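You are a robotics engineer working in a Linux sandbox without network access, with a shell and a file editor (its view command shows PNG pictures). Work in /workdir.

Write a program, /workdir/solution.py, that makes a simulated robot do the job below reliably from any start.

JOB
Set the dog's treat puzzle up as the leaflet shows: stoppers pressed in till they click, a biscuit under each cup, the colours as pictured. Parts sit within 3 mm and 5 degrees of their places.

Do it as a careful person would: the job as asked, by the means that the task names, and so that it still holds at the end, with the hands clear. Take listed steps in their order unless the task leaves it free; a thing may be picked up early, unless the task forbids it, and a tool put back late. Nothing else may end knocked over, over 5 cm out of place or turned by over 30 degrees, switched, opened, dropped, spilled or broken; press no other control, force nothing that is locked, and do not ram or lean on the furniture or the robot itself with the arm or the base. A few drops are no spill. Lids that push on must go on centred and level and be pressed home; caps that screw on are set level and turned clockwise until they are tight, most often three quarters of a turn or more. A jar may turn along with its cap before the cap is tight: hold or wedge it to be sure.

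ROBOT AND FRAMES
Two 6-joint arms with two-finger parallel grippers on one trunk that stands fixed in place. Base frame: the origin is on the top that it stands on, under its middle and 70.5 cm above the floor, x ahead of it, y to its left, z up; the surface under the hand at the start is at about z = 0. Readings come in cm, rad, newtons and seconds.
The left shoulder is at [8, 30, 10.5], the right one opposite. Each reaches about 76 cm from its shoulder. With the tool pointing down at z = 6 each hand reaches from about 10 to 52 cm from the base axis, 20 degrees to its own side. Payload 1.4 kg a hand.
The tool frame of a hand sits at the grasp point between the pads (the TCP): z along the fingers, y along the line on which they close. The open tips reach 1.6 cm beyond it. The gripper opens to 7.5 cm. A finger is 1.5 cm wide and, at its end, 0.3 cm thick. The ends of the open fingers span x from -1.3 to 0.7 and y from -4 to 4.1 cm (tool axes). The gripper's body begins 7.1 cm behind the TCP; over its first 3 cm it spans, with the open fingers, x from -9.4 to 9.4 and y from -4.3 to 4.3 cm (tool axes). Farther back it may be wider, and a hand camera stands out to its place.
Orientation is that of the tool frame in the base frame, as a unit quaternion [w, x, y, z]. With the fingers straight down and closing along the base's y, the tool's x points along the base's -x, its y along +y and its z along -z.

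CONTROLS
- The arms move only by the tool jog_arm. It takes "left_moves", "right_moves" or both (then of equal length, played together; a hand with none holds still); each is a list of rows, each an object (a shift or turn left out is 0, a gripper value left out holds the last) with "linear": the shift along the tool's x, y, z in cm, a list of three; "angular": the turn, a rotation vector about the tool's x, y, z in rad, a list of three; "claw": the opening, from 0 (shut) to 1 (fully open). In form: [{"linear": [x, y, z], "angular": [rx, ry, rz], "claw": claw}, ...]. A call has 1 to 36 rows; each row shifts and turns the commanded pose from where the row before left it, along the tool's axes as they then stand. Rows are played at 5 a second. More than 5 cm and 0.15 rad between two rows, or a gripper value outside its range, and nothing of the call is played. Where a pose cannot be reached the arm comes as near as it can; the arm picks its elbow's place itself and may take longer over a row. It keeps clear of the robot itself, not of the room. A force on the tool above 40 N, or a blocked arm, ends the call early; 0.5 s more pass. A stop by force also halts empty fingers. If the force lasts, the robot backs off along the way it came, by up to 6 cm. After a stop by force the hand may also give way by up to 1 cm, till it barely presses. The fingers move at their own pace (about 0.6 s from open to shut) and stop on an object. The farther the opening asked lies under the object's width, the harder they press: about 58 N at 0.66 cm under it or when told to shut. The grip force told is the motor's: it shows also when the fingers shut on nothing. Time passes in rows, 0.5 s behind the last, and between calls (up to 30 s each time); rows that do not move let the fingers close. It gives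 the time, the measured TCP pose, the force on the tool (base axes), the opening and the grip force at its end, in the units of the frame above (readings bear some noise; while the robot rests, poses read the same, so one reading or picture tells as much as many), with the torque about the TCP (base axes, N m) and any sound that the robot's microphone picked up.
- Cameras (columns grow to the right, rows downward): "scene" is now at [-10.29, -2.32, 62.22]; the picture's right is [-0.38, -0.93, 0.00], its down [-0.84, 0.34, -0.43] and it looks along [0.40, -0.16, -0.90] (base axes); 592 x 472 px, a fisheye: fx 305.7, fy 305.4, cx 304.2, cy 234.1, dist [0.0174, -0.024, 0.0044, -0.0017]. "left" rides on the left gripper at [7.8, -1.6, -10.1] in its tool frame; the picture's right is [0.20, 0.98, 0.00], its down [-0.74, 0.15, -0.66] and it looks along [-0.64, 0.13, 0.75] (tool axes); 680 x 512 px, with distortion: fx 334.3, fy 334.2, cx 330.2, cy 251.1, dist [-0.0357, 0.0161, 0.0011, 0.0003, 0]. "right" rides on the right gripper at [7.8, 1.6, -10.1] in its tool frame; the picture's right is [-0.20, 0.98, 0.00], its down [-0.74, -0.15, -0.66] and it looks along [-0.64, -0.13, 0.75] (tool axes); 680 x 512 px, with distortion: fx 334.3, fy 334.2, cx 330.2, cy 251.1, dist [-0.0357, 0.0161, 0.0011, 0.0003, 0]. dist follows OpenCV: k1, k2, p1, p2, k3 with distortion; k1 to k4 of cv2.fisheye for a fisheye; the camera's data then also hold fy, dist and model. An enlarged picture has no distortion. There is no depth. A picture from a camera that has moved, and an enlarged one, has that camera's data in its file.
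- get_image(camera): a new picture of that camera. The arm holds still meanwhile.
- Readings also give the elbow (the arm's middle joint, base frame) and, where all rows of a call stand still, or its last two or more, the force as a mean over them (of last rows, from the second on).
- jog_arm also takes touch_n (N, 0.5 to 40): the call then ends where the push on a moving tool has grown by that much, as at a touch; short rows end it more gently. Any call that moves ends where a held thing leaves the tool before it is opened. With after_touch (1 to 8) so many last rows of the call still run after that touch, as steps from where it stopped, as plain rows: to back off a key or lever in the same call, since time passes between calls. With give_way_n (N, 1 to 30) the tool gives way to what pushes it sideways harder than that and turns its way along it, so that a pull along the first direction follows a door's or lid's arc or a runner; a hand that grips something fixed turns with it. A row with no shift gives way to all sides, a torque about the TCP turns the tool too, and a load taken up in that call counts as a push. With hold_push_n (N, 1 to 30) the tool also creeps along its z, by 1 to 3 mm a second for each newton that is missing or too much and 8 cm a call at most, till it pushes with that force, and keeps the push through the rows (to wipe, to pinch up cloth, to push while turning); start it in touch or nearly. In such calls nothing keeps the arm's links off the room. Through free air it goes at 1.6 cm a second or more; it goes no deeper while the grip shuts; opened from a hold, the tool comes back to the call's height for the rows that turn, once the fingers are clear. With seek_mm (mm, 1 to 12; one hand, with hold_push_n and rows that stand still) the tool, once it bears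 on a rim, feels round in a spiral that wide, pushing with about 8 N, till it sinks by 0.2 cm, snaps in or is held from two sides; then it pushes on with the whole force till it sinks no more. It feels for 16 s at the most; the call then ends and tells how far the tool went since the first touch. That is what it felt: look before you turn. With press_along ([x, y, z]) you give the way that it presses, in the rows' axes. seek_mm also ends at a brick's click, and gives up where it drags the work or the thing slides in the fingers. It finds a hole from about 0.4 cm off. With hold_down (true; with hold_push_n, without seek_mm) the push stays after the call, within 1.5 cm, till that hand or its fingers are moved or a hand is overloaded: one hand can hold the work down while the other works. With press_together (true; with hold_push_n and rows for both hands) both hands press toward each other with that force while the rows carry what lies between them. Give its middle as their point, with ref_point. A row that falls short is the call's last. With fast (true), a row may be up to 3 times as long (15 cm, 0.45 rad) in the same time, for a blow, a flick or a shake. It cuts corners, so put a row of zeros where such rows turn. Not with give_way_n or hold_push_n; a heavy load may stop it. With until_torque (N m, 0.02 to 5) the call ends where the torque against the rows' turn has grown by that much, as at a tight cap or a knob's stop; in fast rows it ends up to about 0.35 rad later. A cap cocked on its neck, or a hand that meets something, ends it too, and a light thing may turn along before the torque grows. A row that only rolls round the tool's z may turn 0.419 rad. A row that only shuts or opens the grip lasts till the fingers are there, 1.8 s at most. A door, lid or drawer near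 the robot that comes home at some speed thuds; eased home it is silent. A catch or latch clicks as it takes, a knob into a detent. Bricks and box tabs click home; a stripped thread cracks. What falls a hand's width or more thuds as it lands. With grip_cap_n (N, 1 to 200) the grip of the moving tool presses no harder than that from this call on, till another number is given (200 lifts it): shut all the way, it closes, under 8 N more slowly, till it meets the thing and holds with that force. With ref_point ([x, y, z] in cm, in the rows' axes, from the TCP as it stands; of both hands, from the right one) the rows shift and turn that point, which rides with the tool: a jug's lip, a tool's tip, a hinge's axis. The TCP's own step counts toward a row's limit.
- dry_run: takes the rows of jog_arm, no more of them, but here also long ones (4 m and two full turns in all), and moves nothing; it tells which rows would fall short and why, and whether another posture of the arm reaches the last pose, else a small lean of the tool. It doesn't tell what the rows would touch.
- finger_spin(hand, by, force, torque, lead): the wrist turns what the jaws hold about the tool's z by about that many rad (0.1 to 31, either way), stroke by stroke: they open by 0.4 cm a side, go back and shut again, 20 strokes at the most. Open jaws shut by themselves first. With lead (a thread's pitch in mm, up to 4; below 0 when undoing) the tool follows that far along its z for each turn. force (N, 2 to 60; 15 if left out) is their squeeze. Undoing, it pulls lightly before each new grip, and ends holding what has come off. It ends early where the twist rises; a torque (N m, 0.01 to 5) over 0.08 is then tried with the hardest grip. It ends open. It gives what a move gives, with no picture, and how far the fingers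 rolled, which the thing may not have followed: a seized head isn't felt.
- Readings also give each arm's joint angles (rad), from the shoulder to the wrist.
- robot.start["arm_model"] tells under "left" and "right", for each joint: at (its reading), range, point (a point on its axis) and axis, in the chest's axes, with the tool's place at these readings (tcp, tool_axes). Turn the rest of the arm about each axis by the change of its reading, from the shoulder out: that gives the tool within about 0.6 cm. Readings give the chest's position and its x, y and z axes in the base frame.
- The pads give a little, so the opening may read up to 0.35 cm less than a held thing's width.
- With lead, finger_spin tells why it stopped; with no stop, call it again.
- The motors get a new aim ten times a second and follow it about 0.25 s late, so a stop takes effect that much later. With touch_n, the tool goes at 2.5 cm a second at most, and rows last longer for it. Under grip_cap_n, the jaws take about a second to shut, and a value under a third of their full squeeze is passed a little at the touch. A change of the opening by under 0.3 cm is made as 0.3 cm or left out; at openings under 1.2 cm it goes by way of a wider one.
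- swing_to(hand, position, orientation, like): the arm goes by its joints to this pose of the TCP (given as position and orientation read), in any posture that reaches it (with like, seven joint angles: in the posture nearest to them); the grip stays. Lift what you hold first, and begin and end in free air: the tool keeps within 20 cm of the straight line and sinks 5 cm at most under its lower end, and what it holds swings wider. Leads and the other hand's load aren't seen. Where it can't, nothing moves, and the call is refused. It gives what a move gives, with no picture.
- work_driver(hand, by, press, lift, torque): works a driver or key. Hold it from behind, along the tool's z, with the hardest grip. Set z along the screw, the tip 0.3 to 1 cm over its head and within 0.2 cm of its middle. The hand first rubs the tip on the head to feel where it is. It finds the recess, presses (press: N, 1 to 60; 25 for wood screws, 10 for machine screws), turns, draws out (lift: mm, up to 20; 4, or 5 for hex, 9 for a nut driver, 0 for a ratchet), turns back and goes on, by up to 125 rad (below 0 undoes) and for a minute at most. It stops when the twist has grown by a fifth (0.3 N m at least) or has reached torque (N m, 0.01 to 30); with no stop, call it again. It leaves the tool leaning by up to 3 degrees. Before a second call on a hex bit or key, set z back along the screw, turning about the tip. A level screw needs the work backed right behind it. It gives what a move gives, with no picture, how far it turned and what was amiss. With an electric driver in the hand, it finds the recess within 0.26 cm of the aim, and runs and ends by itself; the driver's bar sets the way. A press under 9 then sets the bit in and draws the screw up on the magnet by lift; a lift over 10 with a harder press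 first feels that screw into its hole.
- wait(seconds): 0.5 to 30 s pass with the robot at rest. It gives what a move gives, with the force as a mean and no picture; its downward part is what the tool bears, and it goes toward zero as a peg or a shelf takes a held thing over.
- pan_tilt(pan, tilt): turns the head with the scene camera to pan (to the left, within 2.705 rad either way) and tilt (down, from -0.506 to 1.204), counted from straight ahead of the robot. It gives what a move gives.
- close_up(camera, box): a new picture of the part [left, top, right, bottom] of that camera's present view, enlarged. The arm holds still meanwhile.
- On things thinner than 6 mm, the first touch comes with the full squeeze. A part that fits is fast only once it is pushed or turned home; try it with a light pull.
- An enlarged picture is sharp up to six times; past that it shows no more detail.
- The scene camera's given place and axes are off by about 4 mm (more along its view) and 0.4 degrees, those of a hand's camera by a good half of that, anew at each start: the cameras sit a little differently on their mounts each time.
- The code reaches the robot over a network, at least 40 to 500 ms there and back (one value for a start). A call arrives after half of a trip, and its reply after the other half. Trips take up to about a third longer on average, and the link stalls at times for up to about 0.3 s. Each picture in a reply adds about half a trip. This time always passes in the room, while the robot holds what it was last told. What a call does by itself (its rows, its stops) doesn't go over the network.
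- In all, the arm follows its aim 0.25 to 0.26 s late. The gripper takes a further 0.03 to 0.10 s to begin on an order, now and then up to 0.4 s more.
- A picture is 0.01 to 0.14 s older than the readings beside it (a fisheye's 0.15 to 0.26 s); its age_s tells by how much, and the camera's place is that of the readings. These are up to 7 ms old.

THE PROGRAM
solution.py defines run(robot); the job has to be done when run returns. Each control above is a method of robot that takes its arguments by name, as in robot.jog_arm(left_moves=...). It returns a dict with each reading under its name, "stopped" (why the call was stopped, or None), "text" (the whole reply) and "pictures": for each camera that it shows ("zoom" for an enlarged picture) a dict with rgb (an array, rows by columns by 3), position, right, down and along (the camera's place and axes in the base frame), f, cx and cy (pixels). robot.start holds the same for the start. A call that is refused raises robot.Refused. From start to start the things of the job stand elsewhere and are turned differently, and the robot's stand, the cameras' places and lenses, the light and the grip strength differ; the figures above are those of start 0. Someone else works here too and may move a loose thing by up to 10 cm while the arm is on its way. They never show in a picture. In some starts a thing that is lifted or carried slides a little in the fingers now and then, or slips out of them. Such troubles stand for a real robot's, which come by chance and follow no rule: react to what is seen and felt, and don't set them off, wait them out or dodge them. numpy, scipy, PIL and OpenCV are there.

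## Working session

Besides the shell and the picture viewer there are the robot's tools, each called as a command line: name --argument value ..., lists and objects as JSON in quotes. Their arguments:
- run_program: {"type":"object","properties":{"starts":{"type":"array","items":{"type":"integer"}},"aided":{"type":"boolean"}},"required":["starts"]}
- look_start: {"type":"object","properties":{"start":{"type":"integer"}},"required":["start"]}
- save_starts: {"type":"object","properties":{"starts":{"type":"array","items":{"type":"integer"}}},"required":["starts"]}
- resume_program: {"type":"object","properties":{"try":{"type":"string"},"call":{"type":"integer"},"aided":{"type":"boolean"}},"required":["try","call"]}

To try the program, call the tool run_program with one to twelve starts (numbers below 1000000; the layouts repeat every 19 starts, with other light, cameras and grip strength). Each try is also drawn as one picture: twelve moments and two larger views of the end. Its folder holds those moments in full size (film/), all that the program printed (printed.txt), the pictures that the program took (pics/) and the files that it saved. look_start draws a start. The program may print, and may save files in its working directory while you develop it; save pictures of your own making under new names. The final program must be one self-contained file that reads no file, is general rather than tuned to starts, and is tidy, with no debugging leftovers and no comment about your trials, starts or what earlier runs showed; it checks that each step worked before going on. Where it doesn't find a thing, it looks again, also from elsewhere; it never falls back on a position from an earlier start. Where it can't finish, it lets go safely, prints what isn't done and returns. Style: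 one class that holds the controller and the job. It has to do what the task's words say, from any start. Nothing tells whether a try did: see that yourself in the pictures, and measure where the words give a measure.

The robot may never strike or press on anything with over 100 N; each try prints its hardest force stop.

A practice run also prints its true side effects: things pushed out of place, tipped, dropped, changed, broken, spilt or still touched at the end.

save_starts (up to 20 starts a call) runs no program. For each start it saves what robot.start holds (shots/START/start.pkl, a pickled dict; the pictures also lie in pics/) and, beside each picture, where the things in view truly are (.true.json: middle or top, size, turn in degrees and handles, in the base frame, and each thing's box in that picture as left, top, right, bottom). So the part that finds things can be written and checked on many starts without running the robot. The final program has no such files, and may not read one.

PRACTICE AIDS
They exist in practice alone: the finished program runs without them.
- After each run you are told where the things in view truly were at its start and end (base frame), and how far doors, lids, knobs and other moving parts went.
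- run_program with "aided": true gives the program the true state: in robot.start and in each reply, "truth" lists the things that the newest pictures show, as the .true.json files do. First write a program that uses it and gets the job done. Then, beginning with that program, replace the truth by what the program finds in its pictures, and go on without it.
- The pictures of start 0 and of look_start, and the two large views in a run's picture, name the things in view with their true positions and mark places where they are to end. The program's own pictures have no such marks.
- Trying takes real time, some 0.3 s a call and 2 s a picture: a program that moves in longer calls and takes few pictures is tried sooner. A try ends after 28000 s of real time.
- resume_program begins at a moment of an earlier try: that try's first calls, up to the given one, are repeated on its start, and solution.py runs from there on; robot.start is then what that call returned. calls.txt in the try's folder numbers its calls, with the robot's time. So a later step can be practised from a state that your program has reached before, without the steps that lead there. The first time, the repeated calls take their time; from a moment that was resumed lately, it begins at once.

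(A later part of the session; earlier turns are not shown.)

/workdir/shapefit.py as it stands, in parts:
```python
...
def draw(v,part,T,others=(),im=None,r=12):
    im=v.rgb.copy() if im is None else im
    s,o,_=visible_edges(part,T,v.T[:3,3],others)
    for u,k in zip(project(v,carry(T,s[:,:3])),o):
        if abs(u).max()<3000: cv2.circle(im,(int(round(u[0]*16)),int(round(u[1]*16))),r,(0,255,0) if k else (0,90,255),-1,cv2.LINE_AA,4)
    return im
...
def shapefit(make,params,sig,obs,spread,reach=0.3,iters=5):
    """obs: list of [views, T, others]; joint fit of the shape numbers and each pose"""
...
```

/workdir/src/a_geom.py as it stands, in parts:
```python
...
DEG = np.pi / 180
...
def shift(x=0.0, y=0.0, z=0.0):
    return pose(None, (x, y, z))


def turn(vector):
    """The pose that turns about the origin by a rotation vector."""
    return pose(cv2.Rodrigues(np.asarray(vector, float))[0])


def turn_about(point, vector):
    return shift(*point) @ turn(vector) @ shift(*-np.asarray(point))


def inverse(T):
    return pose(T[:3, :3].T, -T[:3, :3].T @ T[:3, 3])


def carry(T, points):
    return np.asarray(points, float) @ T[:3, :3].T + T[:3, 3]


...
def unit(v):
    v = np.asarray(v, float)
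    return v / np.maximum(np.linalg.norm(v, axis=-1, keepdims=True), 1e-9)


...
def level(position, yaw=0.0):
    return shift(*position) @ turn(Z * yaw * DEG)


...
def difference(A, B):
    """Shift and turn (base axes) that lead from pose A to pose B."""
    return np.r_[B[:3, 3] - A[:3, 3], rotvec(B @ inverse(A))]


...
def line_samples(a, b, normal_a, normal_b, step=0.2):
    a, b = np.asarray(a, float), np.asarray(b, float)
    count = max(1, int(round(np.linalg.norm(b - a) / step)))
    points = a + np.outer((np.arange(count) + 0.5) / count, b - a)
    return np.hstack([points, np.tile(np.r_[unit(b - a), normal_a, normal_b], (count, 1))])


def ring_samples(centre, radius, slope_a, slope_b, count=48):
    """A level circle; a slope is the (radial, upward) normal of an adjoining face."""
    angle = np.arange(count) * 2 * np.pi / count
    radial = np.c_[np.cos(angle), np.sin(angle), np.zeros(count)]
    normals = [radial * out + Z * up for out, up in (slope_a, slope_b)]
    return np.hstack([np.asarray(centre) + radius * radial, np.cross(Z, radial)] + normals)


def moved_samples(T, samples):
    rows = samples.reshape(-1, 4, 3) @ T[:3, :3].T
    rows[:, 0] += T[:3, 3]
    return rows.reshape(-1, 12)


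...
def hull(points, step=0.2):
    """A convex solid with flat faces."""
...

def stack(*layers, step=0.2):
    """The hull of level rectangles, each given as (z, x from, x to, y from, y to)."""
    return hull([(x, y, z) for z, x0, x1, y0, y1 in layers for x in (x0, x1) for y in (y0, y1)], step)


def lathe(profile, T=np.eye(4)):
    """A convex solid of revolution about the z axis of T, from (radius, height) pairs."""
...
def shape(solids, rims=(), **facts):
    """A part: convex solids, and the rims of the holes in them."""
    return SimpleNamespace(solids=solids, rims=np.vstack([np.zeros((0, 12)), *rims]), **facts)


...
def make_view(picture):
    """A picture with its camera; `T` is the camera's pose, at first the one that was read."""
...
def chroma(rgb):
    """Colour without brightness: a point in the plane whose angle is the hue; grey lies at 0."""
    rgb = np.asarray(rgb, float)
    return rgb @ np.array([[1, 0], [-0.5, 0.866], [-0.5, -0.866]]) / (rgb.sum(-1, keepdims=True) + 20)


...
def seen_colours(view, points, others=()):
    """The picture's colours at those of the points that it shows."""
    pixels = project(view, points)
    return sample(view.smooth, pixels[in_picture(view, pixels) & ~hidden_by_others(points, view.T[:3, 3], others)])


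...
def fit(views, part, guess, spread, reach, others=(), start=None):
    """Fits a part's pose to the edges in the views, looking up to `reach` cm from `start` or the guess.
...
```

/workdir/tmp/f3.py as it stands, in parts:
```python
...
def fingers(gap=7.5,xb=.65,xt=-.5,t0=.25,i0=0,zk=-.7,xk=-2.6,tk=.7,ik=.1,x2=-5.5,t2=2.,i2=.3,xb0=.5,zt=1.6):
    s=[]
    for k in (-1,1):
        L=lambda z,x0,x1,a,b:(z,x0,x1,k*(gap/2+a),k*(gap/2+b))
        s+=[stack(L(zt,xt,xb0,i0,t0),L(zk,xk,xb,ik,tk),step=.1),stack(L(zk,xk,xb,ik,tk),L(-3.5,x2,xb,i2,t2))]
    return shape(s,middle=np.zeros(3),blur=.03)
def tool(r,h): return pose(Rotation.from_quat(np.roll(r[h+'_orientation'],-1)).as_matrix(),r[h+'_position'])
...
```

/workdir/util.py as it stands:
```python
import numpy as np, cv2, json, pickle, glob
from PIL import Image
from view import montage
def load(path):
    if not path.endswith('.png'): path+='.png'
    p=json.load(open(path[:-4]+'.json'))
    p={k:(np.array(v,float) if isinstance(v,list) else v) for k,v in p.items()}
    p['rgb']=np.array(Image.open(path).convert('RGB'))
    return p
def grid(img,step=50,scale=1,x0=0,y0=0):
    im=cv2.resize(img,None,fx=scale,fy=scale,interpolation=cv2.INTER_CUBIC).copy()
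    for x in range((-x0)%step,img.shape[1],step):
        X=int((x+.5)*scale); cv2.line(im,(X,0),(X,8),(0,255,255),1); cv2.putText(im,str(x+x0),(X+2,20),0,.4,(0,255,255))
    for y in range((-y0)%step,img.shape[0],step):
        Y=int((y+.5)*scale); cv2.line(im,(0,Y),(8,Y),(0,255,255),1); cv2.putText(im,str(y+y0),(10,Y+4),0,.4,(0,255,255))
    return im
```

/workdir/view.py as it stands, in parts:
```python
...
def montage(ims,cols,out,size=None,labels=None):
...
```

View /workdir/tmp/m0.png

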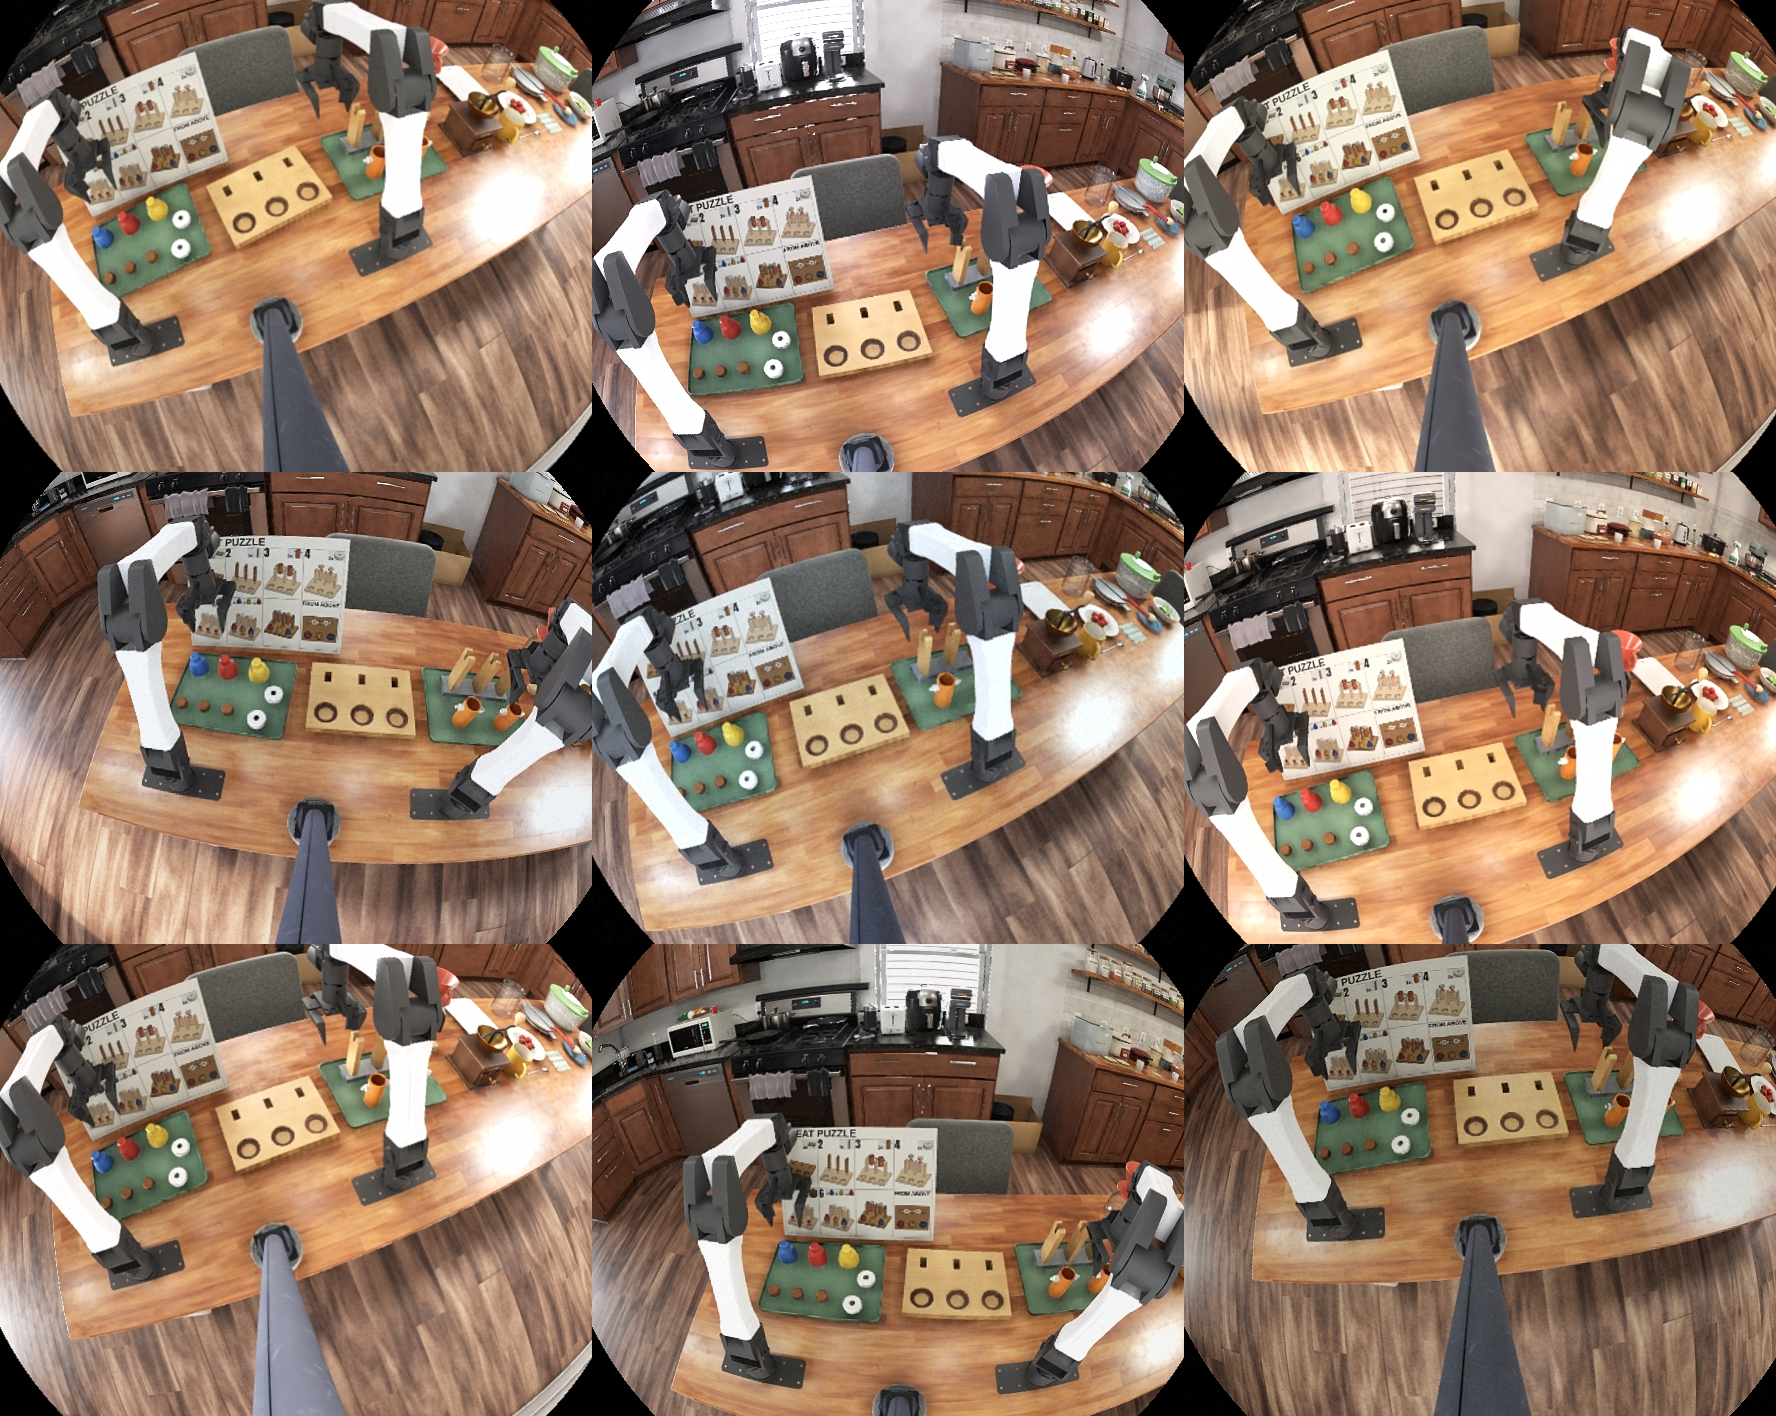

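```bash
cd /workdir && cat > tmp/t1.py <<'E'
import sys; sys.path.insert(0,'/workdir'); sys.path.insert(0,'/workdir/tmp')
from shapefit import *
import pickle, vis
from kin import Arm
from f3 import fingers, tool
start,LOG=pickle.load(open('runs/007_start0/log.pkl','rb'))
def board():
    rims=[]
    for y in (-8.3,0,8.3):
        rims.append(ring_samples((-5,y,2.4),2.72,(0,1),(-.2,-1),60))
        c=[(5+a*1.55,y+b*.85,2.4) for a,b in ((1,1),(-1,1),(-1,-1),(1,-1))]
        for i in range(4): rims.append(line_samples(c[i-1],c[i],Z,Z,.15))
    return shape([stack((0,-9.2,9.2,-12.5,12.5),(2.4,-9.2,9.2,-12.5,12.5),step=.4)],rims,middle=np.array([0,0,2.4]),blur=.03)
B=board(); TB=level((29.7,-8.5,0),8)
G=fingers()
data=[]
for tag,h,r in LOG:
    if h not in('left','right') : continue
    v=make_view(r['pictures'][h])
    C=turn_about(v.T[:3,3],np.radians([0,-1,-2.4] if h=='right' else [1.2,0.5,5.3]))
    v.T=shift(z=-.5 if h=='right' else 0)@C@v.T
    occ=[(shape(G.solids+[stack((-3.3,-9,1,-9,9),(-9,-9,1,-9,9))],blur=.6),tool(r,h))]
    f=fit([v],B,TB,[2,2,2,3,3,3],1.5,occ)
    cam=TB@inverse(f.T)@v.T
    print(tag,h,r[h+'_position'],f.hits,round(f.share,2),round(f.score),difference(v.read,cam)*np.r_[1,1,1,57.3,57.3,57.3], np.sqrt(np.diag(np.linalg.inv(f.information)))*np.r_[1,1,1,57.3,57.3,57.3])
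    data.append((tag,h,np.array(r[h+'_joint angles']),tool(r,h),v.read,cam,f))
pickle.dump(data,open('tmp/cal.pkl','wb'))
E
python3 tmp/t1.py; grep -n -A3 '"puzzle board"' shots/0/pics/000_scene.true.json | head; python3 -c "
import json;print(json.load(open('/workdir/shots/0/pics/000_scene.true.json')))" | head -c 1500
```

```text
tray right [30.51, -41.92, 20.29] 33 0.97 29 [-2.984  1.061  0.438 -2.174 -3.561 -3.782] [0.295 0.205 0.41  0.565 1.52  0.871]
tray right [24.72, -35.82, 15.06] 102 0.98 77 [ 0.072  0.217  0.668 -1.328  0.375 -1.928] [0.071 0.041 0.093 0.306 0.22  0.118]
tray side right [25.72, -19.19, 14.21] 95 1.0 87 [ 0.58  -0.023 -0.475 -0.172 -2.642 -2.044] [0.028 0.021 0.065 0.316 0.174 0.14 ]
board right [30.13, -8.94, 15.18] 223 1.0 198 [-0.172  0.495 -0.662 -0.581 -1.437 -2.534] [0.006 0.006 0.009 0.067 0.089 0.033]
board right [30.27, -8.98, 19.47] 146 1.0 161 [-0.161  0.486 -0.651  0.197 -1.263 -2.413] [0.01  0.013 0.016 0.103 0.129 0.077]
board right [29.99, -8.92, 14.49] 231 1.0 188 [-0.545  0.392 -0.627 -0.378 -1.351 -2.439] [0.006 0.006 0.008 0.067 0.077 0.034]
board right [25.94, -8.98, 13.76] 290 0.99 219 [-0.341  0.532 -0.767 -0.768 -1.51  -1.989] [0.004 0.006 0.012 0.076 0.121 0.032]
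board right [26.93, -15.08, 20.08] 263 1.0 219 [-0.535  0.445 -0.552  0.185 -0.854 -2.237] [0.008 0.006 0.012 0.072 0.078 0.043]
board right [33.85, -9.16, 20.27] 84 1.0 96 [-0.084  0.507 -0.551  0.538 -1.167 -2.35 ] [0.051 0.022 0.068 0.31  0.291 0.213]
board right [33.9, -1.87, 12.1] 96 1.0 124 [-0.089  0.502 -0.681  0.515 -1.327 -2.364] [0.012 0.01  0.022 0.076 0.154 0.075]
board right [34.21, -15.78, 11.55] 85 1.0 101 [-0.111  0.534 -0.559  0.411 -1.176 -2.168] [0.017 0.015 0.019 0.114 0.148 0.115]
board right [34.12, -9.21, 12.22] 94 1.0 113 [-0.07   0.525 -0.508  0.951 -0.921 -2.311] [0.012 0.014 0.016 0.065 0.129 0.084]
board right [24.95, -9.1, 8.19] 279 1.0 180 [-0.204  0.416 -0.731 -0.435 -1.468 -2.421] [0.004 0.006 0.012 0.049 0.128 0.034]
board right [29.8, -9.27, 14.93] 235 1.0 201 [-0.327  0.571 -0.731 -0.589 -1.459 -2.126] [0.005 0.006 0.009 0.066 0.085 0.031]
boardz right [29.8, -9.27, 14.93] 236 1.0 200 [-0.317  0.559 -0.711 -0.599 -1.376 -2.143] [0.005 0.006 0.009 0.067 0.086 0.032]
treat left [30.13, 24.41, 15.3] 32 1.0 29 [-1.081 -0.172  2.878  2.839  1.161  5.379] [0.349 0.51  0.895 1.166 1.537 1.078]
treat left [21.85, 14.02, 8.8] 40 0.56 30 [-1.454  1.364  0.535  0.336 -0.78   5.966] [0.241 0.094 0.242 1.007 0.886 0.717]
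board left [27.09, 0.17, 15.05] 290 0.99 240 [-0.398 -0.583  0.328  1.771  0.087  5.492] [0.005 0.005 0.01  0.069 0.085 0.031]
board left [28.19, -6.22, 19.56] 217 1.0 212 [-0.856 -0.06   0.19   0.903  1.408  5.374] [0.009 0.008 0.013 0.073 0.083 0.053]
board left [24.88, -8.68, 14.07] 274 0.98 260 [-0.589 -0.275  0.225  1.366  0.472  5.418] [0.005 0.004 0.008 0.05  0.059 0.031]
board left [24.88, -8.68, 14.09] 279 0.98 263 [-0.629 -0.282  0.255  1.411  0.425  5.329] [0.005 0.004 0.008 0.05  0.059 0.031]
1:{"time_s": 0.0, "things": [{"name": "puzzle board", "centre": [29.7, -8.5, 1.2], "size": [25.0, 18.4, 2.4], "yaw": -82.0, "tilt": 0, "foot_top_z": [0.0, 2.4], "box": [205, 145, 333, 250]}, {"name": "puzzle upright", "centre": [36.0, -34.5, 7.6], "size": [1.6, 4.0, 14.2], "yaw": -91.0, "tilt": 0, "foot_top_z": [0.5, 14.7], "box": [346, 103, 367, 149]}, {"name": "puzzle upright", "centre": [35.9, -42.0, 7.6], "size": [1.6, 4.0, 14.2], "yaw": -91.0, "tilt": 0, "foot_top_z": [0.5, 14.7], "box": [370, 110, 385, 142]}, {"name": "puzzle upright", "centre": [35.8, -49.5, 7.6], "size": [1.6, 4.0, 14.2], "yaw": -91.0, "tilt": 0, "foot_top_z": [0.5, 14.7]}, {"name": "treat bottle", "centre": [26.0, -35.7, 4.7], "size": [8.0, 4.2, 8.5], "yaw": -91.0, "tilt": 0, "foot_top_z": [0.4, 8.9], "box": [363, 145, 386, 180]}, {"name": "treat bottle", "centre": [25.9, -48.1, 4.7], "size": [8.0, 4.2, 8.5], "yaw": -91.0, "tilt": 0, "foot_top_z": [0.4, 8.9], "box": [420, 135, 434, 160]}, {"name": "dog biscuit", "centre": [23.2, 35.0, 1.3], "size": [2.9, 2.9, 1.8], "yaw": -84.0, "tilt": 0, "foot_top_z": [0.4, 2.2], "box": [103, 271, 116, 285]}, {"name": "hiding cup", "centre": [35.5, 27.2, 3.3], "size": [5.2, 5.2, 5.7], "yaw": -84.0, "tilt": 0, "foot_top_z": [0.4, 6.1], "box": [117, 211, 141, 235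]}, {"name": "dog biscuit", "centre": [23.8, 28.8, 1.3], "size": [2.9, 2.9, 1.8], "yaw": -84.0, "tilt": 0, "foot_top_z": [0.4, 2.2], "box": [124, 261, 137, 274]}, {"name": "hiding cup", "centre": [36.3, 18.9, 3.3], "size": [5.2, 5.2, 5.7], "yaw": -84.0, "tilt": 0, "foot_top_z": [0.4, 6.1], "box": [146, 196, 169, 222]}, {"name": "dog biscuit", "centre": [24.4, 22.7, 1.3], "size": [2.9, 2.9, 1.8], "yaw": -84.0, "tilt": 0, "foot_top_z": [0.4, 2.2], "box": [145, 250, 158, 264]}, {"name": "hiding cup", "centre": [34.7, 35.5, 3.3], "size": [5.2, 5.2, 5.7], "yaw": -84.0, "tilt": 0, "foot_top_z": [0.4, 6.1], "box": [92, 226, 114, 250]}, {"name": "bottle stopper", "centre": [23.5, 14.9, 1.4], "size": [4.3, 4.3, 2.0], "yaw": -84.0, "tilt": 0, "foot_top_z": [0.4, 2.4], "box": [172, 239, 191, 259]}, {"name": "bottle stopper", "centre": [30.9, 13.2, 1.4], "size": [4.3, 4.3, 2.0], "yaw": -84.0, "tilt": 0, "foot_top_z": [0.4, 2.4], "box": [173, 211, 191, 229]}, {"name": "treat tray", "centre": [29.8, 24.1, 0.6], "size": [30.0, 22.0, 1.2], "yaw": -84.0, "tilt": 0, "foot_top_z": [0.0, 1.2], "box": [93, 182, 213, 306]}, {"name": "treat puzzle leaflet", "centre": [53.7, 18.8, 13.3], "size": [42.0, 19.3, 26.5], "yaw": -90.0, "tilt": 0, "foot_top_z": [0.0, 26.5], "box": [51, 47, 237, 219]}]}
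{'time_s': 0.0, 'things': [{'name': 'puzzle board', 'centre': [29.7, -8.5, 1.2], 'size': [25.0, 18.4, 2.4], 'yaw': -82.0, 'tilt': 0, 'foot_top_z': [0.0, 2.4], 'box': [205, 145, 333, 250]}, {'name': 'puzzle upright', 'centre': [36.0, -34.5, 7.6], 'size': [1.6, 4.0, 14.2], 'yaw': -91.0, 'tilt': 0, 'foot_top_z': [0.5, 14.7], 'box': [346, 103, 367, 149]}, {'name': 'puzzle upright', 'centre': [35.9, -42.0, 7.6], 'size': [1.6, 4.0, 14.2], 'yaw': -91.0, 'tilt': 0, 'foot_top_z': [0.5, 14.7], 'box': [370, 110, 385, 142]}, {'name': 'puzzle upright', 'centre': [35.8, -49.5, 7.6], 'size': [1.6, 4.0, 14.2], 'yaw': -91.0, 'tilt': 0, 'foot_top_z': [0.5, 14.7]}, {'name': 'treat bottle', 'centre': [26.0, -35.7, 4.7], 'size': [8.0, 4.2, 8.5], 'yaw': -91.0, 'tilt': 0, 'foot_top_z': [0.4, 8.9], 'box': [363, 145, 386, 180]}, {'name': 'treat bottle', 'centre': [25.9, -48.1, 4.7], 'size': [8.0, 4.2, 8.5], 'yaw': -91.0, 'tilt': 0, 'foot_top_z': [0.4, 8.9], 'box': [420, 135, 434, 160]}, {'name': 'dog biscuit', 'centre': [23.2, 35.0, 1.3], 'size': [2.9, 2.9, 1.8], 'yaw': -84.0, 'tilt': 0, 'foot_top_z': [0.4, 2.2], 'box': [103, 271, 116, 285]}, {'name': 'hiding cup', 'centre': [35.5, 27.2, 3.3], 'size': [5.2, 5.2, 5.7], 'yaw': -84.0, 'tilt': 0, 'foot_top_z': [0.4, 6.1], 'box': [117, 211, 141, 235]}, {'name': 'dog biscuit', 'centre': [23.8, 28.8, 1.3], 'size': [2.9, 2.9, 1.8], 'yaw': -84.0, 'tilt': 0, 'foot_top_z': [0.4, 2.2], 'box': [124, 261, 137, 274]}, {'name': 'hiding cup', 'centre': [36.3, 18.9, 3
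```

```bash
cd /workdir && cat > tmp/t2.py <<'E'
import sys; sys.path.insert(0,'/workdir')
from shapefit import *
import pickle
start,LOG=pickle.load(open('runs/007_start0/log.pkl','rb'))
data=pickle.load(open('tmp/cal.pkl','rb'))
def chain(model,chest,q):
    T=np.eye(4); axes=[];pts=[]
    for at,p,a,x in zip(model['at'],model['point'],model['axis'],q):
        p=np.array(p)+chest; a=unit(a)
        axes.append(T[:3,:3]@a); pts.append(carry(T,p))
        T=T@turn_about(p,a*(x-at))
    return T,np.array(axes),np.array(pts)
chest=np.array(start['chest position'])
for h in('right','left'):
    m=start['arm_model'][h]
    D=[d for d in data if d[1]==h and d[6].hits>80]
    def pred(x,d):
        q=d[2]; F,ax,pt=chain(m,chest,q)
        tip=d[3][:3,3]; 
        com=carry(d[3],(-4,0,-13))
        torque=(np.cross(com-pt,-Z)*ax).sum(1)/30
        dq=x[:7]+x[7:14]*torque
        F2=chain(m,chest,q+dq)[0]
        return shift(*x[20:23])@F2@inverse(F)@d[4]@shift(*x[14:17])@turn(x[17:20])
    def res(x,DD,sig):
        r=[x/sig]
        for d in DD:
            e=difference(pred(x,d),d[5]); r.append(e/np.r_[[.08]*3,[.25*DEG]*3])
        return np.concatenate(r)
    for name,sig in (('joint only',np.r_[[3*DEG]*7,[1e-5]*7,[1e-5]*6,[1e-5]*3]),('+mount',np.r_[[3*DEG]*7,[1e-5]*7,[.25]*3,[.25*DEG]*3,[1e-5]*3]),('+sag',np.r_[[3*DEG]*7,[1.5*DEG]*7,[.25]*3,[.25*DEG]*3,[1e-5]*3]),('+base',np.r_[[3*DEG]*7,[1.5*DEG]*7,[.25]*3,[.25*DEG]*3,[.3]*3])):
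        for sel in (D,D[3:4] if h=='right' else D[:1]):
            x=least_squares(res,np.zeros(23),args=(sel,sig),x_scale=sig).x
            E=np.array([difference(pred(x,d),d[5])*np.r_[1,1,1,57.3,57.3,57.3] for d in D])
            print(h,name,len(sel),'rms',np.sqrt((E**2).mean(0)),'max',abs(E).max(0))
            if len(sel)>1: print('    ',np.degrees(x[:7]),np.degrees(x[7:14]),x[14:17],np.degrees(x[17:20]),x[20:])
    print(E)
E
python3 tmp/t2.py
```

```text
right joint only 14 rms [0.128 0.107 0.333 0.273 0.176 0.224] max [0.232 0.334 1.162 0.404 0.508 0.408]
     [ 0.613 -0.669 -0.     1.503 -1.365  1.459  2.746] [ 0.  0.  0. -0.  0.  0.  0.] [-0. -0. -0.] [0. 0. 0.] [-0. -0. -0.]
right joint only 1 rms [0.176 0.144 0.396 0.155 0.234 0.209] max [0.349 0.414 1.436 0.502 0.621 0.483]
right +mount 14 rms [0.112 0.085 0.272 0.27  0.175 0.252] max [0.272 0.22  0.945 0.589 0.342 0.585]
     [ 0.689  0.136  0.    -0.372 -0.019  1.85   2.866] [ 0.  0. -0.  0.  0.  0.  0.] [-0.222 -0.442  0.096] [0.127 0.385 0.421] [-0. -0. -0.]
right +mount 1 rms [0.159 0.128 0.383 0.156 0.239 0.208] max [0.303 0.356 1.387 0.518 0.637 0.484]
right +sag 14 rms [0.109 0.087 0.256 0.249 0.219 0.246] max [0.218 0.207 0.898 0.581 0.54  0.556]
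     [ 0.713 -0.545  0.     0.086  0.072  1.789  2.893] [ 0.     0.706  0.    -0.692  2.179  0.864  0.004] [-0.236 -0.474  0.148] [0.041 0.383 0.424] [-0. -0. -0.]
right +sag 1 rms [0.16  0.13  0.391 0.167 0.223 0.209] max [0.291 0.36  1.408 0.541 0.555 0.486]
right +base 14 rms [0.074 0.083 0.234 0.23  0.166 0.234] max [0.131 0.187 0.806 0.587 0.393 0.488]
     [ 0.636  0.617  0.    -1.149  0.031  1.665  2.865] [-0.     0.29  -0.    -0.131  0.993  0.643  0.001] [ 0.02  -0.283  0.037] [0.025 0.332 0.308] [-0.388 -0.444 -0.181]
right +base 1 rms [0.152 0.115 0.379 0.165 0.232 0.208] max [0.291 0.314 1.374 0.531 0.592 0.485]
[[ 0.284 -0.314  1.374 -0.531  0.592  0.485]
 [ 0.291 -0.021  0.202  0.027 -0.407 -0.201]
 [ 0.097  0.042 -0.008 -0.069 -0.207 -0.258]
 [-0.006 -0.    -0.006  0.01  -0.015 -0.019]
 [ 0.008  0.033 -0.06   0.017 -0.099 -0.156]
 [-0.001  0.136 -0.059 -0.044 -0.236  0.178]
 [-0.097  0.052  0.12   0.183 -0.086  0.235]
 [ 0.053 -0.007  0.037  0.11  -0.002  0.077]
 [ 0.129  0.054 -0.135 -0.093 -0.036  0.011]
 [ 0.146  0.099  0.124  0.181 -0.085  0.281]
 [ 0.227  0.111  0.122  0.044  0.015  0.103]
 [ 0.214  0.096 -0.019 -0.039 -0.184 -0.155]
 [-0.037  0.124 -0.072 -0.028 -0.236  0.136]
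 [-0.03   0.111 -0.051 -0.037 -0.153  0.118]]
left joint only 4 rms [0.052 0.087 0.056 0.034 0.066 0.083] max [0.082 0.132 0.081 0.058 0.121 0.129]
     [-0.188 -0.124 -0.    -0.05   2.054  1.321  5.097] [ 0.  0. -0.  0.  0. -0. -0.] [-0. -0. -0.] [-0. -0. -0.] [ 0.  0. -0.]
left joint only 1 rms [0.073 0.152 0.095 0.107 0.071 0.138] max [0.106 0.225 0.156 0.146 0.121 0.212]
left +mount 4 rms [0.05  0.049 0.029 0.022 0.074 0.081] max [0.079 0.077 0.04  0.037 0.139 0.124]
     [-0.521  0.273 -0.    -0.291  1.931  1.226  4.769] [ 0.  0. -0.  0.  0.  0. -0.] [-0.107 -0.048 -0.304] [-0.081 -0.007 -0.016] [ 0.  0. -0.]
left +mount 1 rms [0.071 0.146 0.1   0.098 0.082 0.139] max [0.095 0.212 0.159 0.137 0.131 0.213]
left +sag 4 rms [0.045 0.044 0.03  0.036 0.057 0.081] max [0.072 0.071 0.04  0.057 0.102 0.125]
     [-0.492  0.228 -0.    -0.724  1.875  1.215  4.793] [-0.     0.013 -0.     0.521  0.658  0.011 -0.001] [-0.094 -0.041 -0.284] [-0.084  0.008 -0.007] [ 0.  0. -0.]
left +sag 1 rms [0.072 0.147 0.1   0.099 0.083 0.139] max [0.096 0.213 0.16  0.136 0.13  0.212]
left +base 4 rms [0.035 0.041 0.032 0.028 0.053 0.082] max [0.052 0.068 0.046 0.04  0.094 0.127]
     [-0.382  0.288 -0.    -1.029  2.14   1.233  4.902] [-0.     0.042  0.     0.448  0.57   0.007 -0.001] [-0.115 -0.035 -0.269] [-0.071  0.015  0.004] [ 0.058  0.078 -0.087]
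left +base 1 rms [0.091 0.156 0.102 0.087 0.096 0.141] max [0.119 0.223 0.159 0.126 0.142 0.213]
[[-0.003 -0.005  0.004  0.022 -0.007  0.025]
 [-0.117  0.223 -0.159  0.083  0.099 -0.135]
 [-0.072  0.155 -0.105  0.082  0.142 -0.122]
 [-0.119  0.151 -0.076  0.126  0.082 -0.213]]
```

```bash
cd /workdir && cat > tmp/f4.py <<'E'
import sys; sys.path.insert(0,'/workdir'); sys.path.insert(0,'/workdir/tmp')
from f1 import *
from f3 import tool
def fingers(gap=7.5,xb=.6,xt=-.5,t0=.3,xk=-2.6,tk=.68,x2=-6,t2=2.2,xb0=.55,zt=1.56,xb2=.6,i1=0,i2=0,ts=.68,ts2=2.2):
    s=[]
    for k in (-1,1):
        L=lambda z,x0,x1,a,b,c:[(x0,k*(gap/2+a),z),(x1,k*(gap/2+a),z),(x0,k*(gap/2+c),z),(x1,k*(gap/2+b),z)]
        s+=[hull(L(zt,xt,xb0,0,t0,t0)+L(-.7,xk,xb,i1,tk,tk),step=.1),hull(L(-.7,xk,xb,i1,tk,tk)+L(-4,x2,xb2,i2,t2,t2))]
    return shape(s,middle=np.zeros(3),blur=.03)
if __name__=='__main__':
    obs=[]; sp=np.array([.2,.2,.2,.1,.1,.1])
    for i in range(19):
        d=pickle.load(open(f'/workdir/shots/{i}/start.pkl','rb'))
        for h in ('left','right'):
            v=make_view(d['pictures'][h]); v.T=inverse(tool(d,h))@v.T
            obs.append([[v],np.eye(4),[]])
    p=dict(xb=.6,xt=-.5,t0=.3,xk=-2.6,tk=.68,x2=-6,t2=2.2,xb0=.55,zt=1.56,xb2=.6,i1=0,i2=0)
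    p=shapefit(fingers,p,dict(xb=.1,xt=.3,t0=.1,xk=.3,tk=.2,x2=.4,t2=.3,xb0=.2,zt=.05,xb2=.2),obs,sp,reach=.7,iters=8)
    F=fingers(**p)
    t=np.array([o[1][:3,3] for o in obs]); print(t[::2].mean(0),t[1::2].mean(0),t.std(0),np.abs(t).max(0))
    montage([cv2.resize(draw(o[0][0],F,o[1],o[2],r=8)[160:512,60:620],None,fx=1.5,fy=1.5) for o in (obs[1],obs[26],obs[5],obs[7])],2,'/workdir/tmp/a.png')
E
sed -i 's/^import sys; sys.path.insert(0,.\/workdir.); sys.path.insert(0,.\/workdir\/tmp.)$/import sys,pickle; sys.path.insert(0,"\/workdir"); sys.path.insert(0,"\/workdir\/tmp")/' tmp/f4.py; time python3 tmp/f4.py
```

```text
{'xb': '0.622±0.030', 'xt': '-0.606±0.030', 't0': '0.282±0.002', 'xk': '-2.453±0.030', 'tk': '0.648±0.003', 'x2': '-5.566±0.031', 't2': '2.026±0.004', 'xb0': '0.576±0.030', 'zt': '1.660±0.004', 'xb2': '0.562±0.030'} [0.67, 0.75, 0.69, 0.74, 0.79, 0.67, 0.7, 0.7, 0.74, 0.7, 0.71, 0.71, 0.7, 0.6, 0.7, 0.65, 0.67, 0.63, 0.71, 0.77, 0.64, 0.54, 0.74, 0.64, 0.72, 0.72, 0.74, 0.55, 0.73, 0.69, 0.7, 0.73, 0.72, 0.45, 0.71, 0.68, 0.68, 0.58]
[-0.025 -0.005 -0.111] [-0.013 -0.011 -0.191] [0.205 0.147 0.2  ] [0.587 0.274 0.626]
real	0m36.216s
user	1m9.761s
sys	0m0.526s
```

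View /workdir/tmp/a.png

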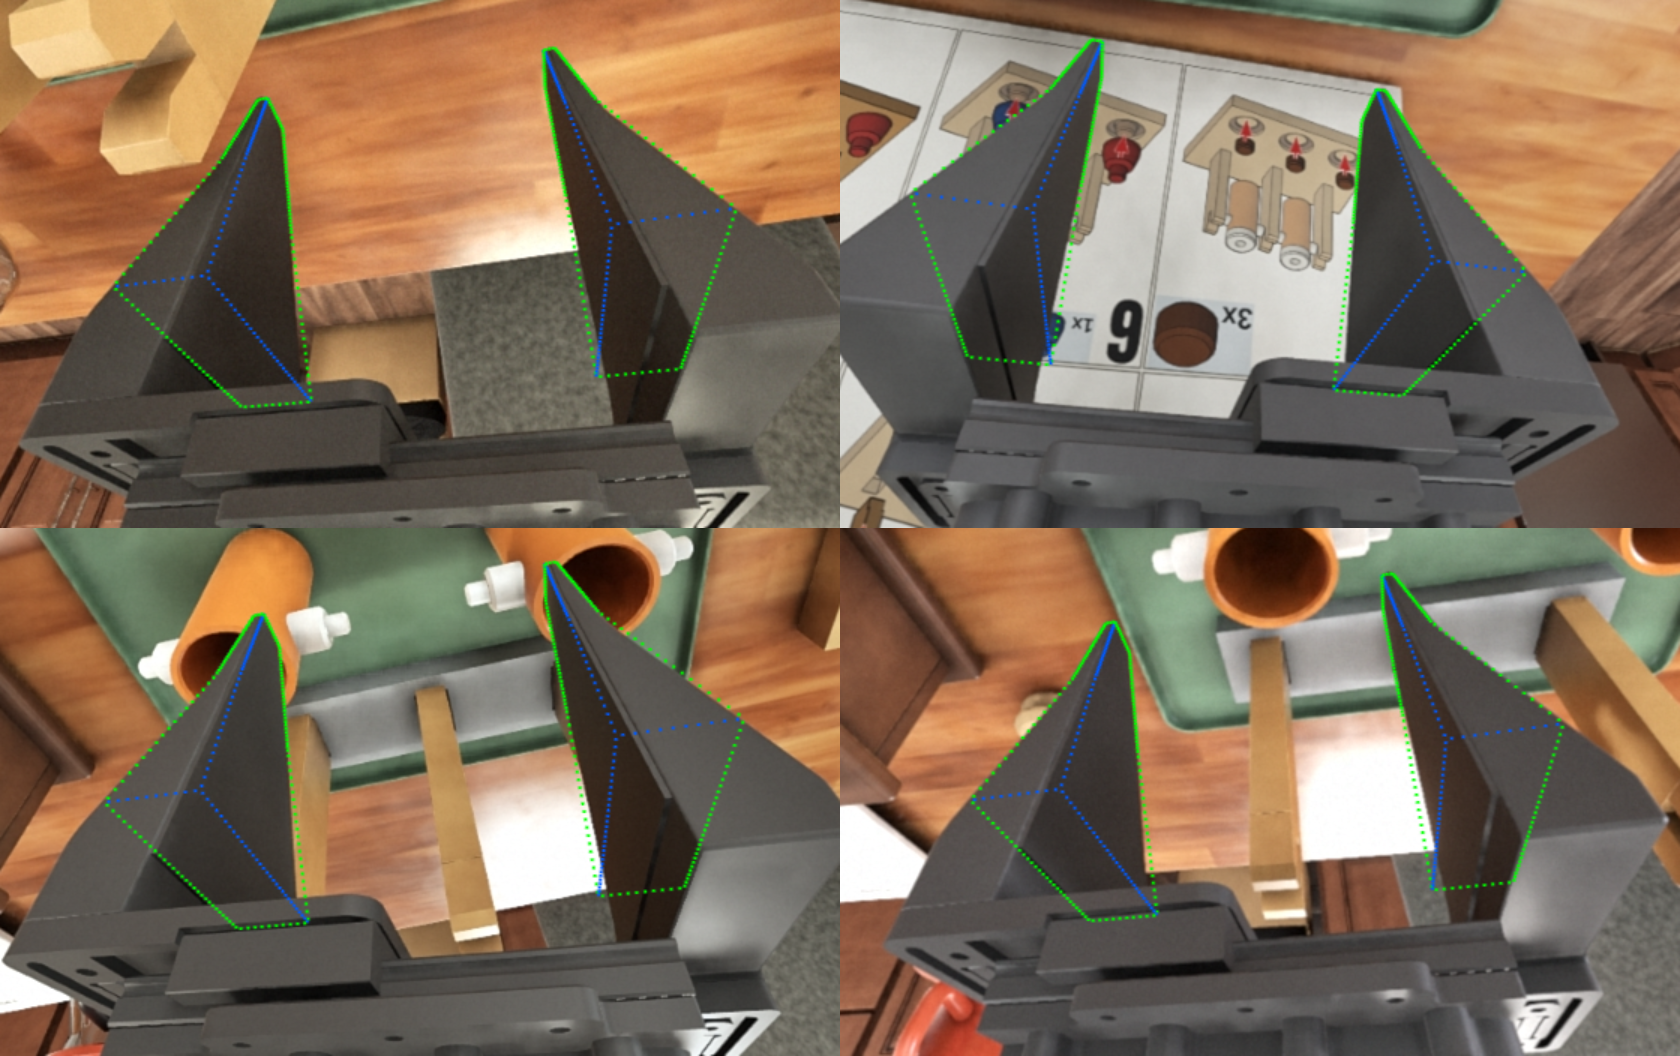

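```bash
cd /workdir && cat > src/b_parts.py <<'E'


# ---------------------------------------------------------------- the parts and the gripper
# The board's x axis points from its wells to its mortises. A part's origin is the middle of its underside.

BOARD_TOP = 2.4
COLUMNS = (8.3, 0.0, -8.3)
MORTISES = [shift(5, y, 0.9) for y in COLUMNS]
CRADLES = [shift(5, y, 6.49) for y in (4.15, -4.15)]
WELLS = [shift(-5, y, 1.9) for y in COLUMNS]
MOUTH = shift(z=7.85)


def upright_solids(T=np.eye(4)):
    layers = [[(0, -1.37, 1.37, -0.67, 0.67), (0.13, -1.5, 1.5, -0.8, 0.8), (1.5, -1.5, 1.5, -0.8, 0.8)],
              [(1.5, -2, 2, -0.8, 0.8), (11.85, -2, 2, -0.8, 0.8)]]
    for side in (-1, 1):
        prong = (11.85, 0.47, 2), (13.4, 0.47, 2), (13.8, 0.685, 2), (14.2, 0.9, 1.6)
        layers.append([(z, side * inner, side * outer, -0.8, 0.8) for z, inner, outer in prong])
    return [stack(*solid, T=T) for solid in layers]


def bottle_solids():
    solids = [lathe([(1.92, 0), (2.1, 0.18), (2.1, 8.5)])]
    for side in (-90, 90):
        pin = shift(z=6.66) @ turn(X * side * DEG)
        solids += [lathe([(0.8, 1.9), (0.8, 3.08), (0.66, 3.22)], pin), lathe([(0.4, 3.22), (0.4, 3.86), (0.26, 4)], pin)]
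    return solids


def board_rims():
    corners = np.array([(1.55, 0.85), (-1.55, 0.85), (-1.55, -0.85), (1.55, -0.85)])
    for y in COLUMNS:
        yield rim((-5, y, BOARD_TOP), 2.72)
        for a, b in zip(corners, np.roll(corners, 1, axis=0)):
            inward = np.r_[-0.2 * unit(a + b), -1]
            yield line_samples(np.r_[a + (5, y), BOARD_TOP], np.r_[b + (5, y), BOARD_TOP], Z, inward, 0.15)


def gripper(gap):
    """The hand in its tool frame: fingers, their carriage, the body, the wrist and the camera."""
    solids = []
    for side in (-1, 1):
        tip, knee, root = [(z, x, 0.58, side * gap / 2, side * (gap / 2 + thickness))
                           for z, x, thickness in ((1.51, -0.62, 0.28), (-0.85, -2.47, 0.65), (-5.5, -6.87, 2.6))]
        solids += [stack(tip, knee, step=0.1), stack(knee, root)]
    half = max(4.5, gap / 2 + 3)
    solids += [stack((-5.5, -9.6, 0.65, -half, half), (-9, -9.6, 0.65, -half, half), step=0.7),
               stack((-9, -7.3, -1.5, -2.9, 2.9), (-15, -7.3, -1.5, -2.9, 2.9), step=0.7),
               stack((-15, -9, 1, -4, 4), (-22, -9, 1, -4, 4), step=0.7)]
    return shape(solids, middle=np.zeros(3), blur=0.25)


SLAB = stack((0, -9.2, 9.2, -12.5, 12.5), (BOARD_TOP, -9.2, 9.2, -12.5, 12.5), step=0.4)
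BOARD = shape([SLAB], board_rims(), middle=Z * BOARD_TOP, blur=0.03)
UPRIGHT = shape(upright_solids(), middle=Z * 7.1, blur=0.03)
BOTTLE = shape(bottle_solids(), [rim(Z * 8.5, 1.74)], middle=Z * 4.25, blur=0.03)
STOPPER = shape([lathe([(2.16, 0.65), (2.16, 1.76), (1.96, 1.96)]), lathe([(1.58, 0), (1.7, 0.18), (1.7, 0.65)])], [rim(Z * 1.96, 0.7)], middle=Z * 1.0, blur=0.03)
CUP = shape([lathe([(2.5, 0), (2.61, 0.11), (2.61, 0.8), (2.0, 3.4), (1.2, 3.9)]), lathe([(1.2, 3.9), (1.2, 5.5), (1.0, 5.7)])], middle=Z * 2.5, blur=0.03)
BISCUIT = shape([lathe([(1.2, 0), (1.45, 0.25), (1.45, 1.55), (1.2, 1.8)])], middle=Z * 0.9, blur=0.03)
E
python3 - <<'E'
import re
s=open('/workdir/src/a_geom.py').read()
s=s.replace('''def stack(*layers, step=0.2):
    """The hull of level rectangles, each given as (z, x from, x to, y from, y to)."""
    return hull([(x, y, z) for z, x0, x1, y0, y1 in layers for x in (x0, x1) for y in (y0, y1)], step)
''','''def stack(*layers, T=np.eye(4), step=0.2):
    """The hull of level rectangles, each given as (z, x from, x to, y from, y to)."""
    return hull(carry(T, [(x, y, z) for z, x0, x1, y0, y1 in layers for x in (x0, x1) for y in (y0, y1)]), step)
''')
s=s.replace('''def moved_samples(''','''def rim(centre, radius):
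    """The edge of a round hole in a level face."""
    return ring_samples(centre, radius, (0, 1), (-0.2, -1), max(24, int(24 * radius)))


def moved_samples(''')
open('/workdir/src/a_geom.py','w').write(s)
E
cat > tmp/t3.py <<'E'
import sys,pickle,json; sys.path.insert(0,'/workdir')
from shapefit import *
exec(open('/workdir/src/b_parts.py').read())
import matplotlib
E
python3 tmp/t3.py 2>&1 | tail -1
cat > tmp/t3.py <<'E'
import sys,pickle,json; sys.path.insert(0,'/workdir')
from shapefit import *
exec(open('/workdir/src/b_parts.py').read())
K={'puzzle board':BOARD,'puzzle upright':UPRIGHT,'treat bottle':BOTTLE,'dog biscuit':BISCUIT,'hiding cup':CUP,'bottle stopper':STOPPER}
S={}
for i in range(19):
    d=pickle.load(open(f'/workdir/shots/{i}/start.pkl','rb')); v=make_view(d['pictures']['scene'])
    th=json.load(open(f'shots/{i}/pics/000_scene.true.json'))['things']
    cups=sorted(t['centre'][1] for t in th if t['name']=='hiding cup')
    for t in th:
        if t['name'] in K and 'box' in t:
            T=level(t['centre'][:2]+[t['foot_top_z'][0]],t['yaw']+90); k=K[t['name']]
            r=fit([v],k,T,[1,1,.2,.1,.1,1],1.0)
            if r.share<.8: continue
            c=np.median(seen_colours(v,carry(r.T,k.solids[1 if k is UPRIGHT else 0].core)),0)
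            n=t['name']+(str(cups.index(t['centre'][1])) if k is CUP else '')
            S.setdefault(n,[]).append(c)
        if t['name']=='treat tray':
            S.setdefault('tray',[]).append(np.median(seen_colours(v,carry(level(t['centre']),np.c_[np.random.uniform(-8,8,(50,2)),np.zeros(50)])),0))
    for p in ((15,-8,0),(45,-15,0),(14,10,0),(44,-25,0)): S.setdefault('table',[]).append(np.median(seen_colours(v,np.array(p)+np.c_[np.random.uniform(-2,2,(50,2)),np.zeros(50)]),0))
for n,c in S.items():
    c=np.array(c); ch=chroma(c); hue=np.degrees(np.arctan2(ch[:,1],ch[:,0])); sat=np.linalg.norm(ch,axis=1)
    print(n,len(c),'rgb',np.median(c,0).round(),'hue',np.percentile(hue,[0,10,50,90,100]).round(),'sat',np.percentile(sat,[0,10,50,90,100]).round(2),'sum',np.percentile(c.sum(1),[0,50,100]).round())
E
time python3 tmp/t3.py
```

```text
ModuleNotFoundError: No module named 'matplotlib'
puzzle board 19 rgb [239. 198. 139.] hue [35. 36. 38. 40. 41.] sat [0.08 0.11 0.14 0.16 0.16] sum [466. 573. 675.]
puzzle upright 24 rgb [204. 162. 105.] hue [30. 30. 34. 37. 39.] sat [0.13 0.15 0.19 0.22 0.23] sum [306. 472. 619.]
dog biscuit 51 rgb [147.  98.  66.] hue [20. 22. 23. 24. 25.] sat [0.18 0.2  0.23 0.24 0.26] sum [203. 313. 409.]
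hiding cup1 18 rgb [181.  63.  52.] hue [2. 3. 4. 5. 6.] sat [0.33 0.34 0.38 0.42 0.43] sum [210. 293. 403.]
hiding cup0 18 rgb [220. 191.  78.] hue [44. 46. 49. 53. 56.] sat [0.19 0.23 0.25 0.28 0.29] sum [361. 490. 627.]
hiding cup2 18 rgb [ 64. 102. 162.] hue [-146. -145. -143. -141. -140.] sat [0.21 0.23 0.25 0.28 0.28] sum [222. 328. 472.]
bottle stopper 34 rgb [242. 241. 236.] hue [-175. -161.   41.   60.  173.] sat [0.   0.   0.01 0.02 0.03] sum [580. 726. 762.]
tray 19 rgb [117. 130.  97.] hue [ 56.  70.  92. 113. 123.] sat [0.05 0.06 0.08 0.1  0.12] sum [244. 343. 462.]
table 76 rgb [204. 147. 104.] hue [ 20.  22.  26.  32. 117.] sat [0.06 0.14 0.19 0.26 0.27] sum [278. 457. 641.]
treat bottle 17 rgb [213. 129.  58.] hue [25. 26. 28. 29. 31.] sat [0.28 0.29 0.32 0.34 0.34] sum [326. 400. 477.]
real	0m9.890s
user	0m18.887s
sys	0m0.587s
```

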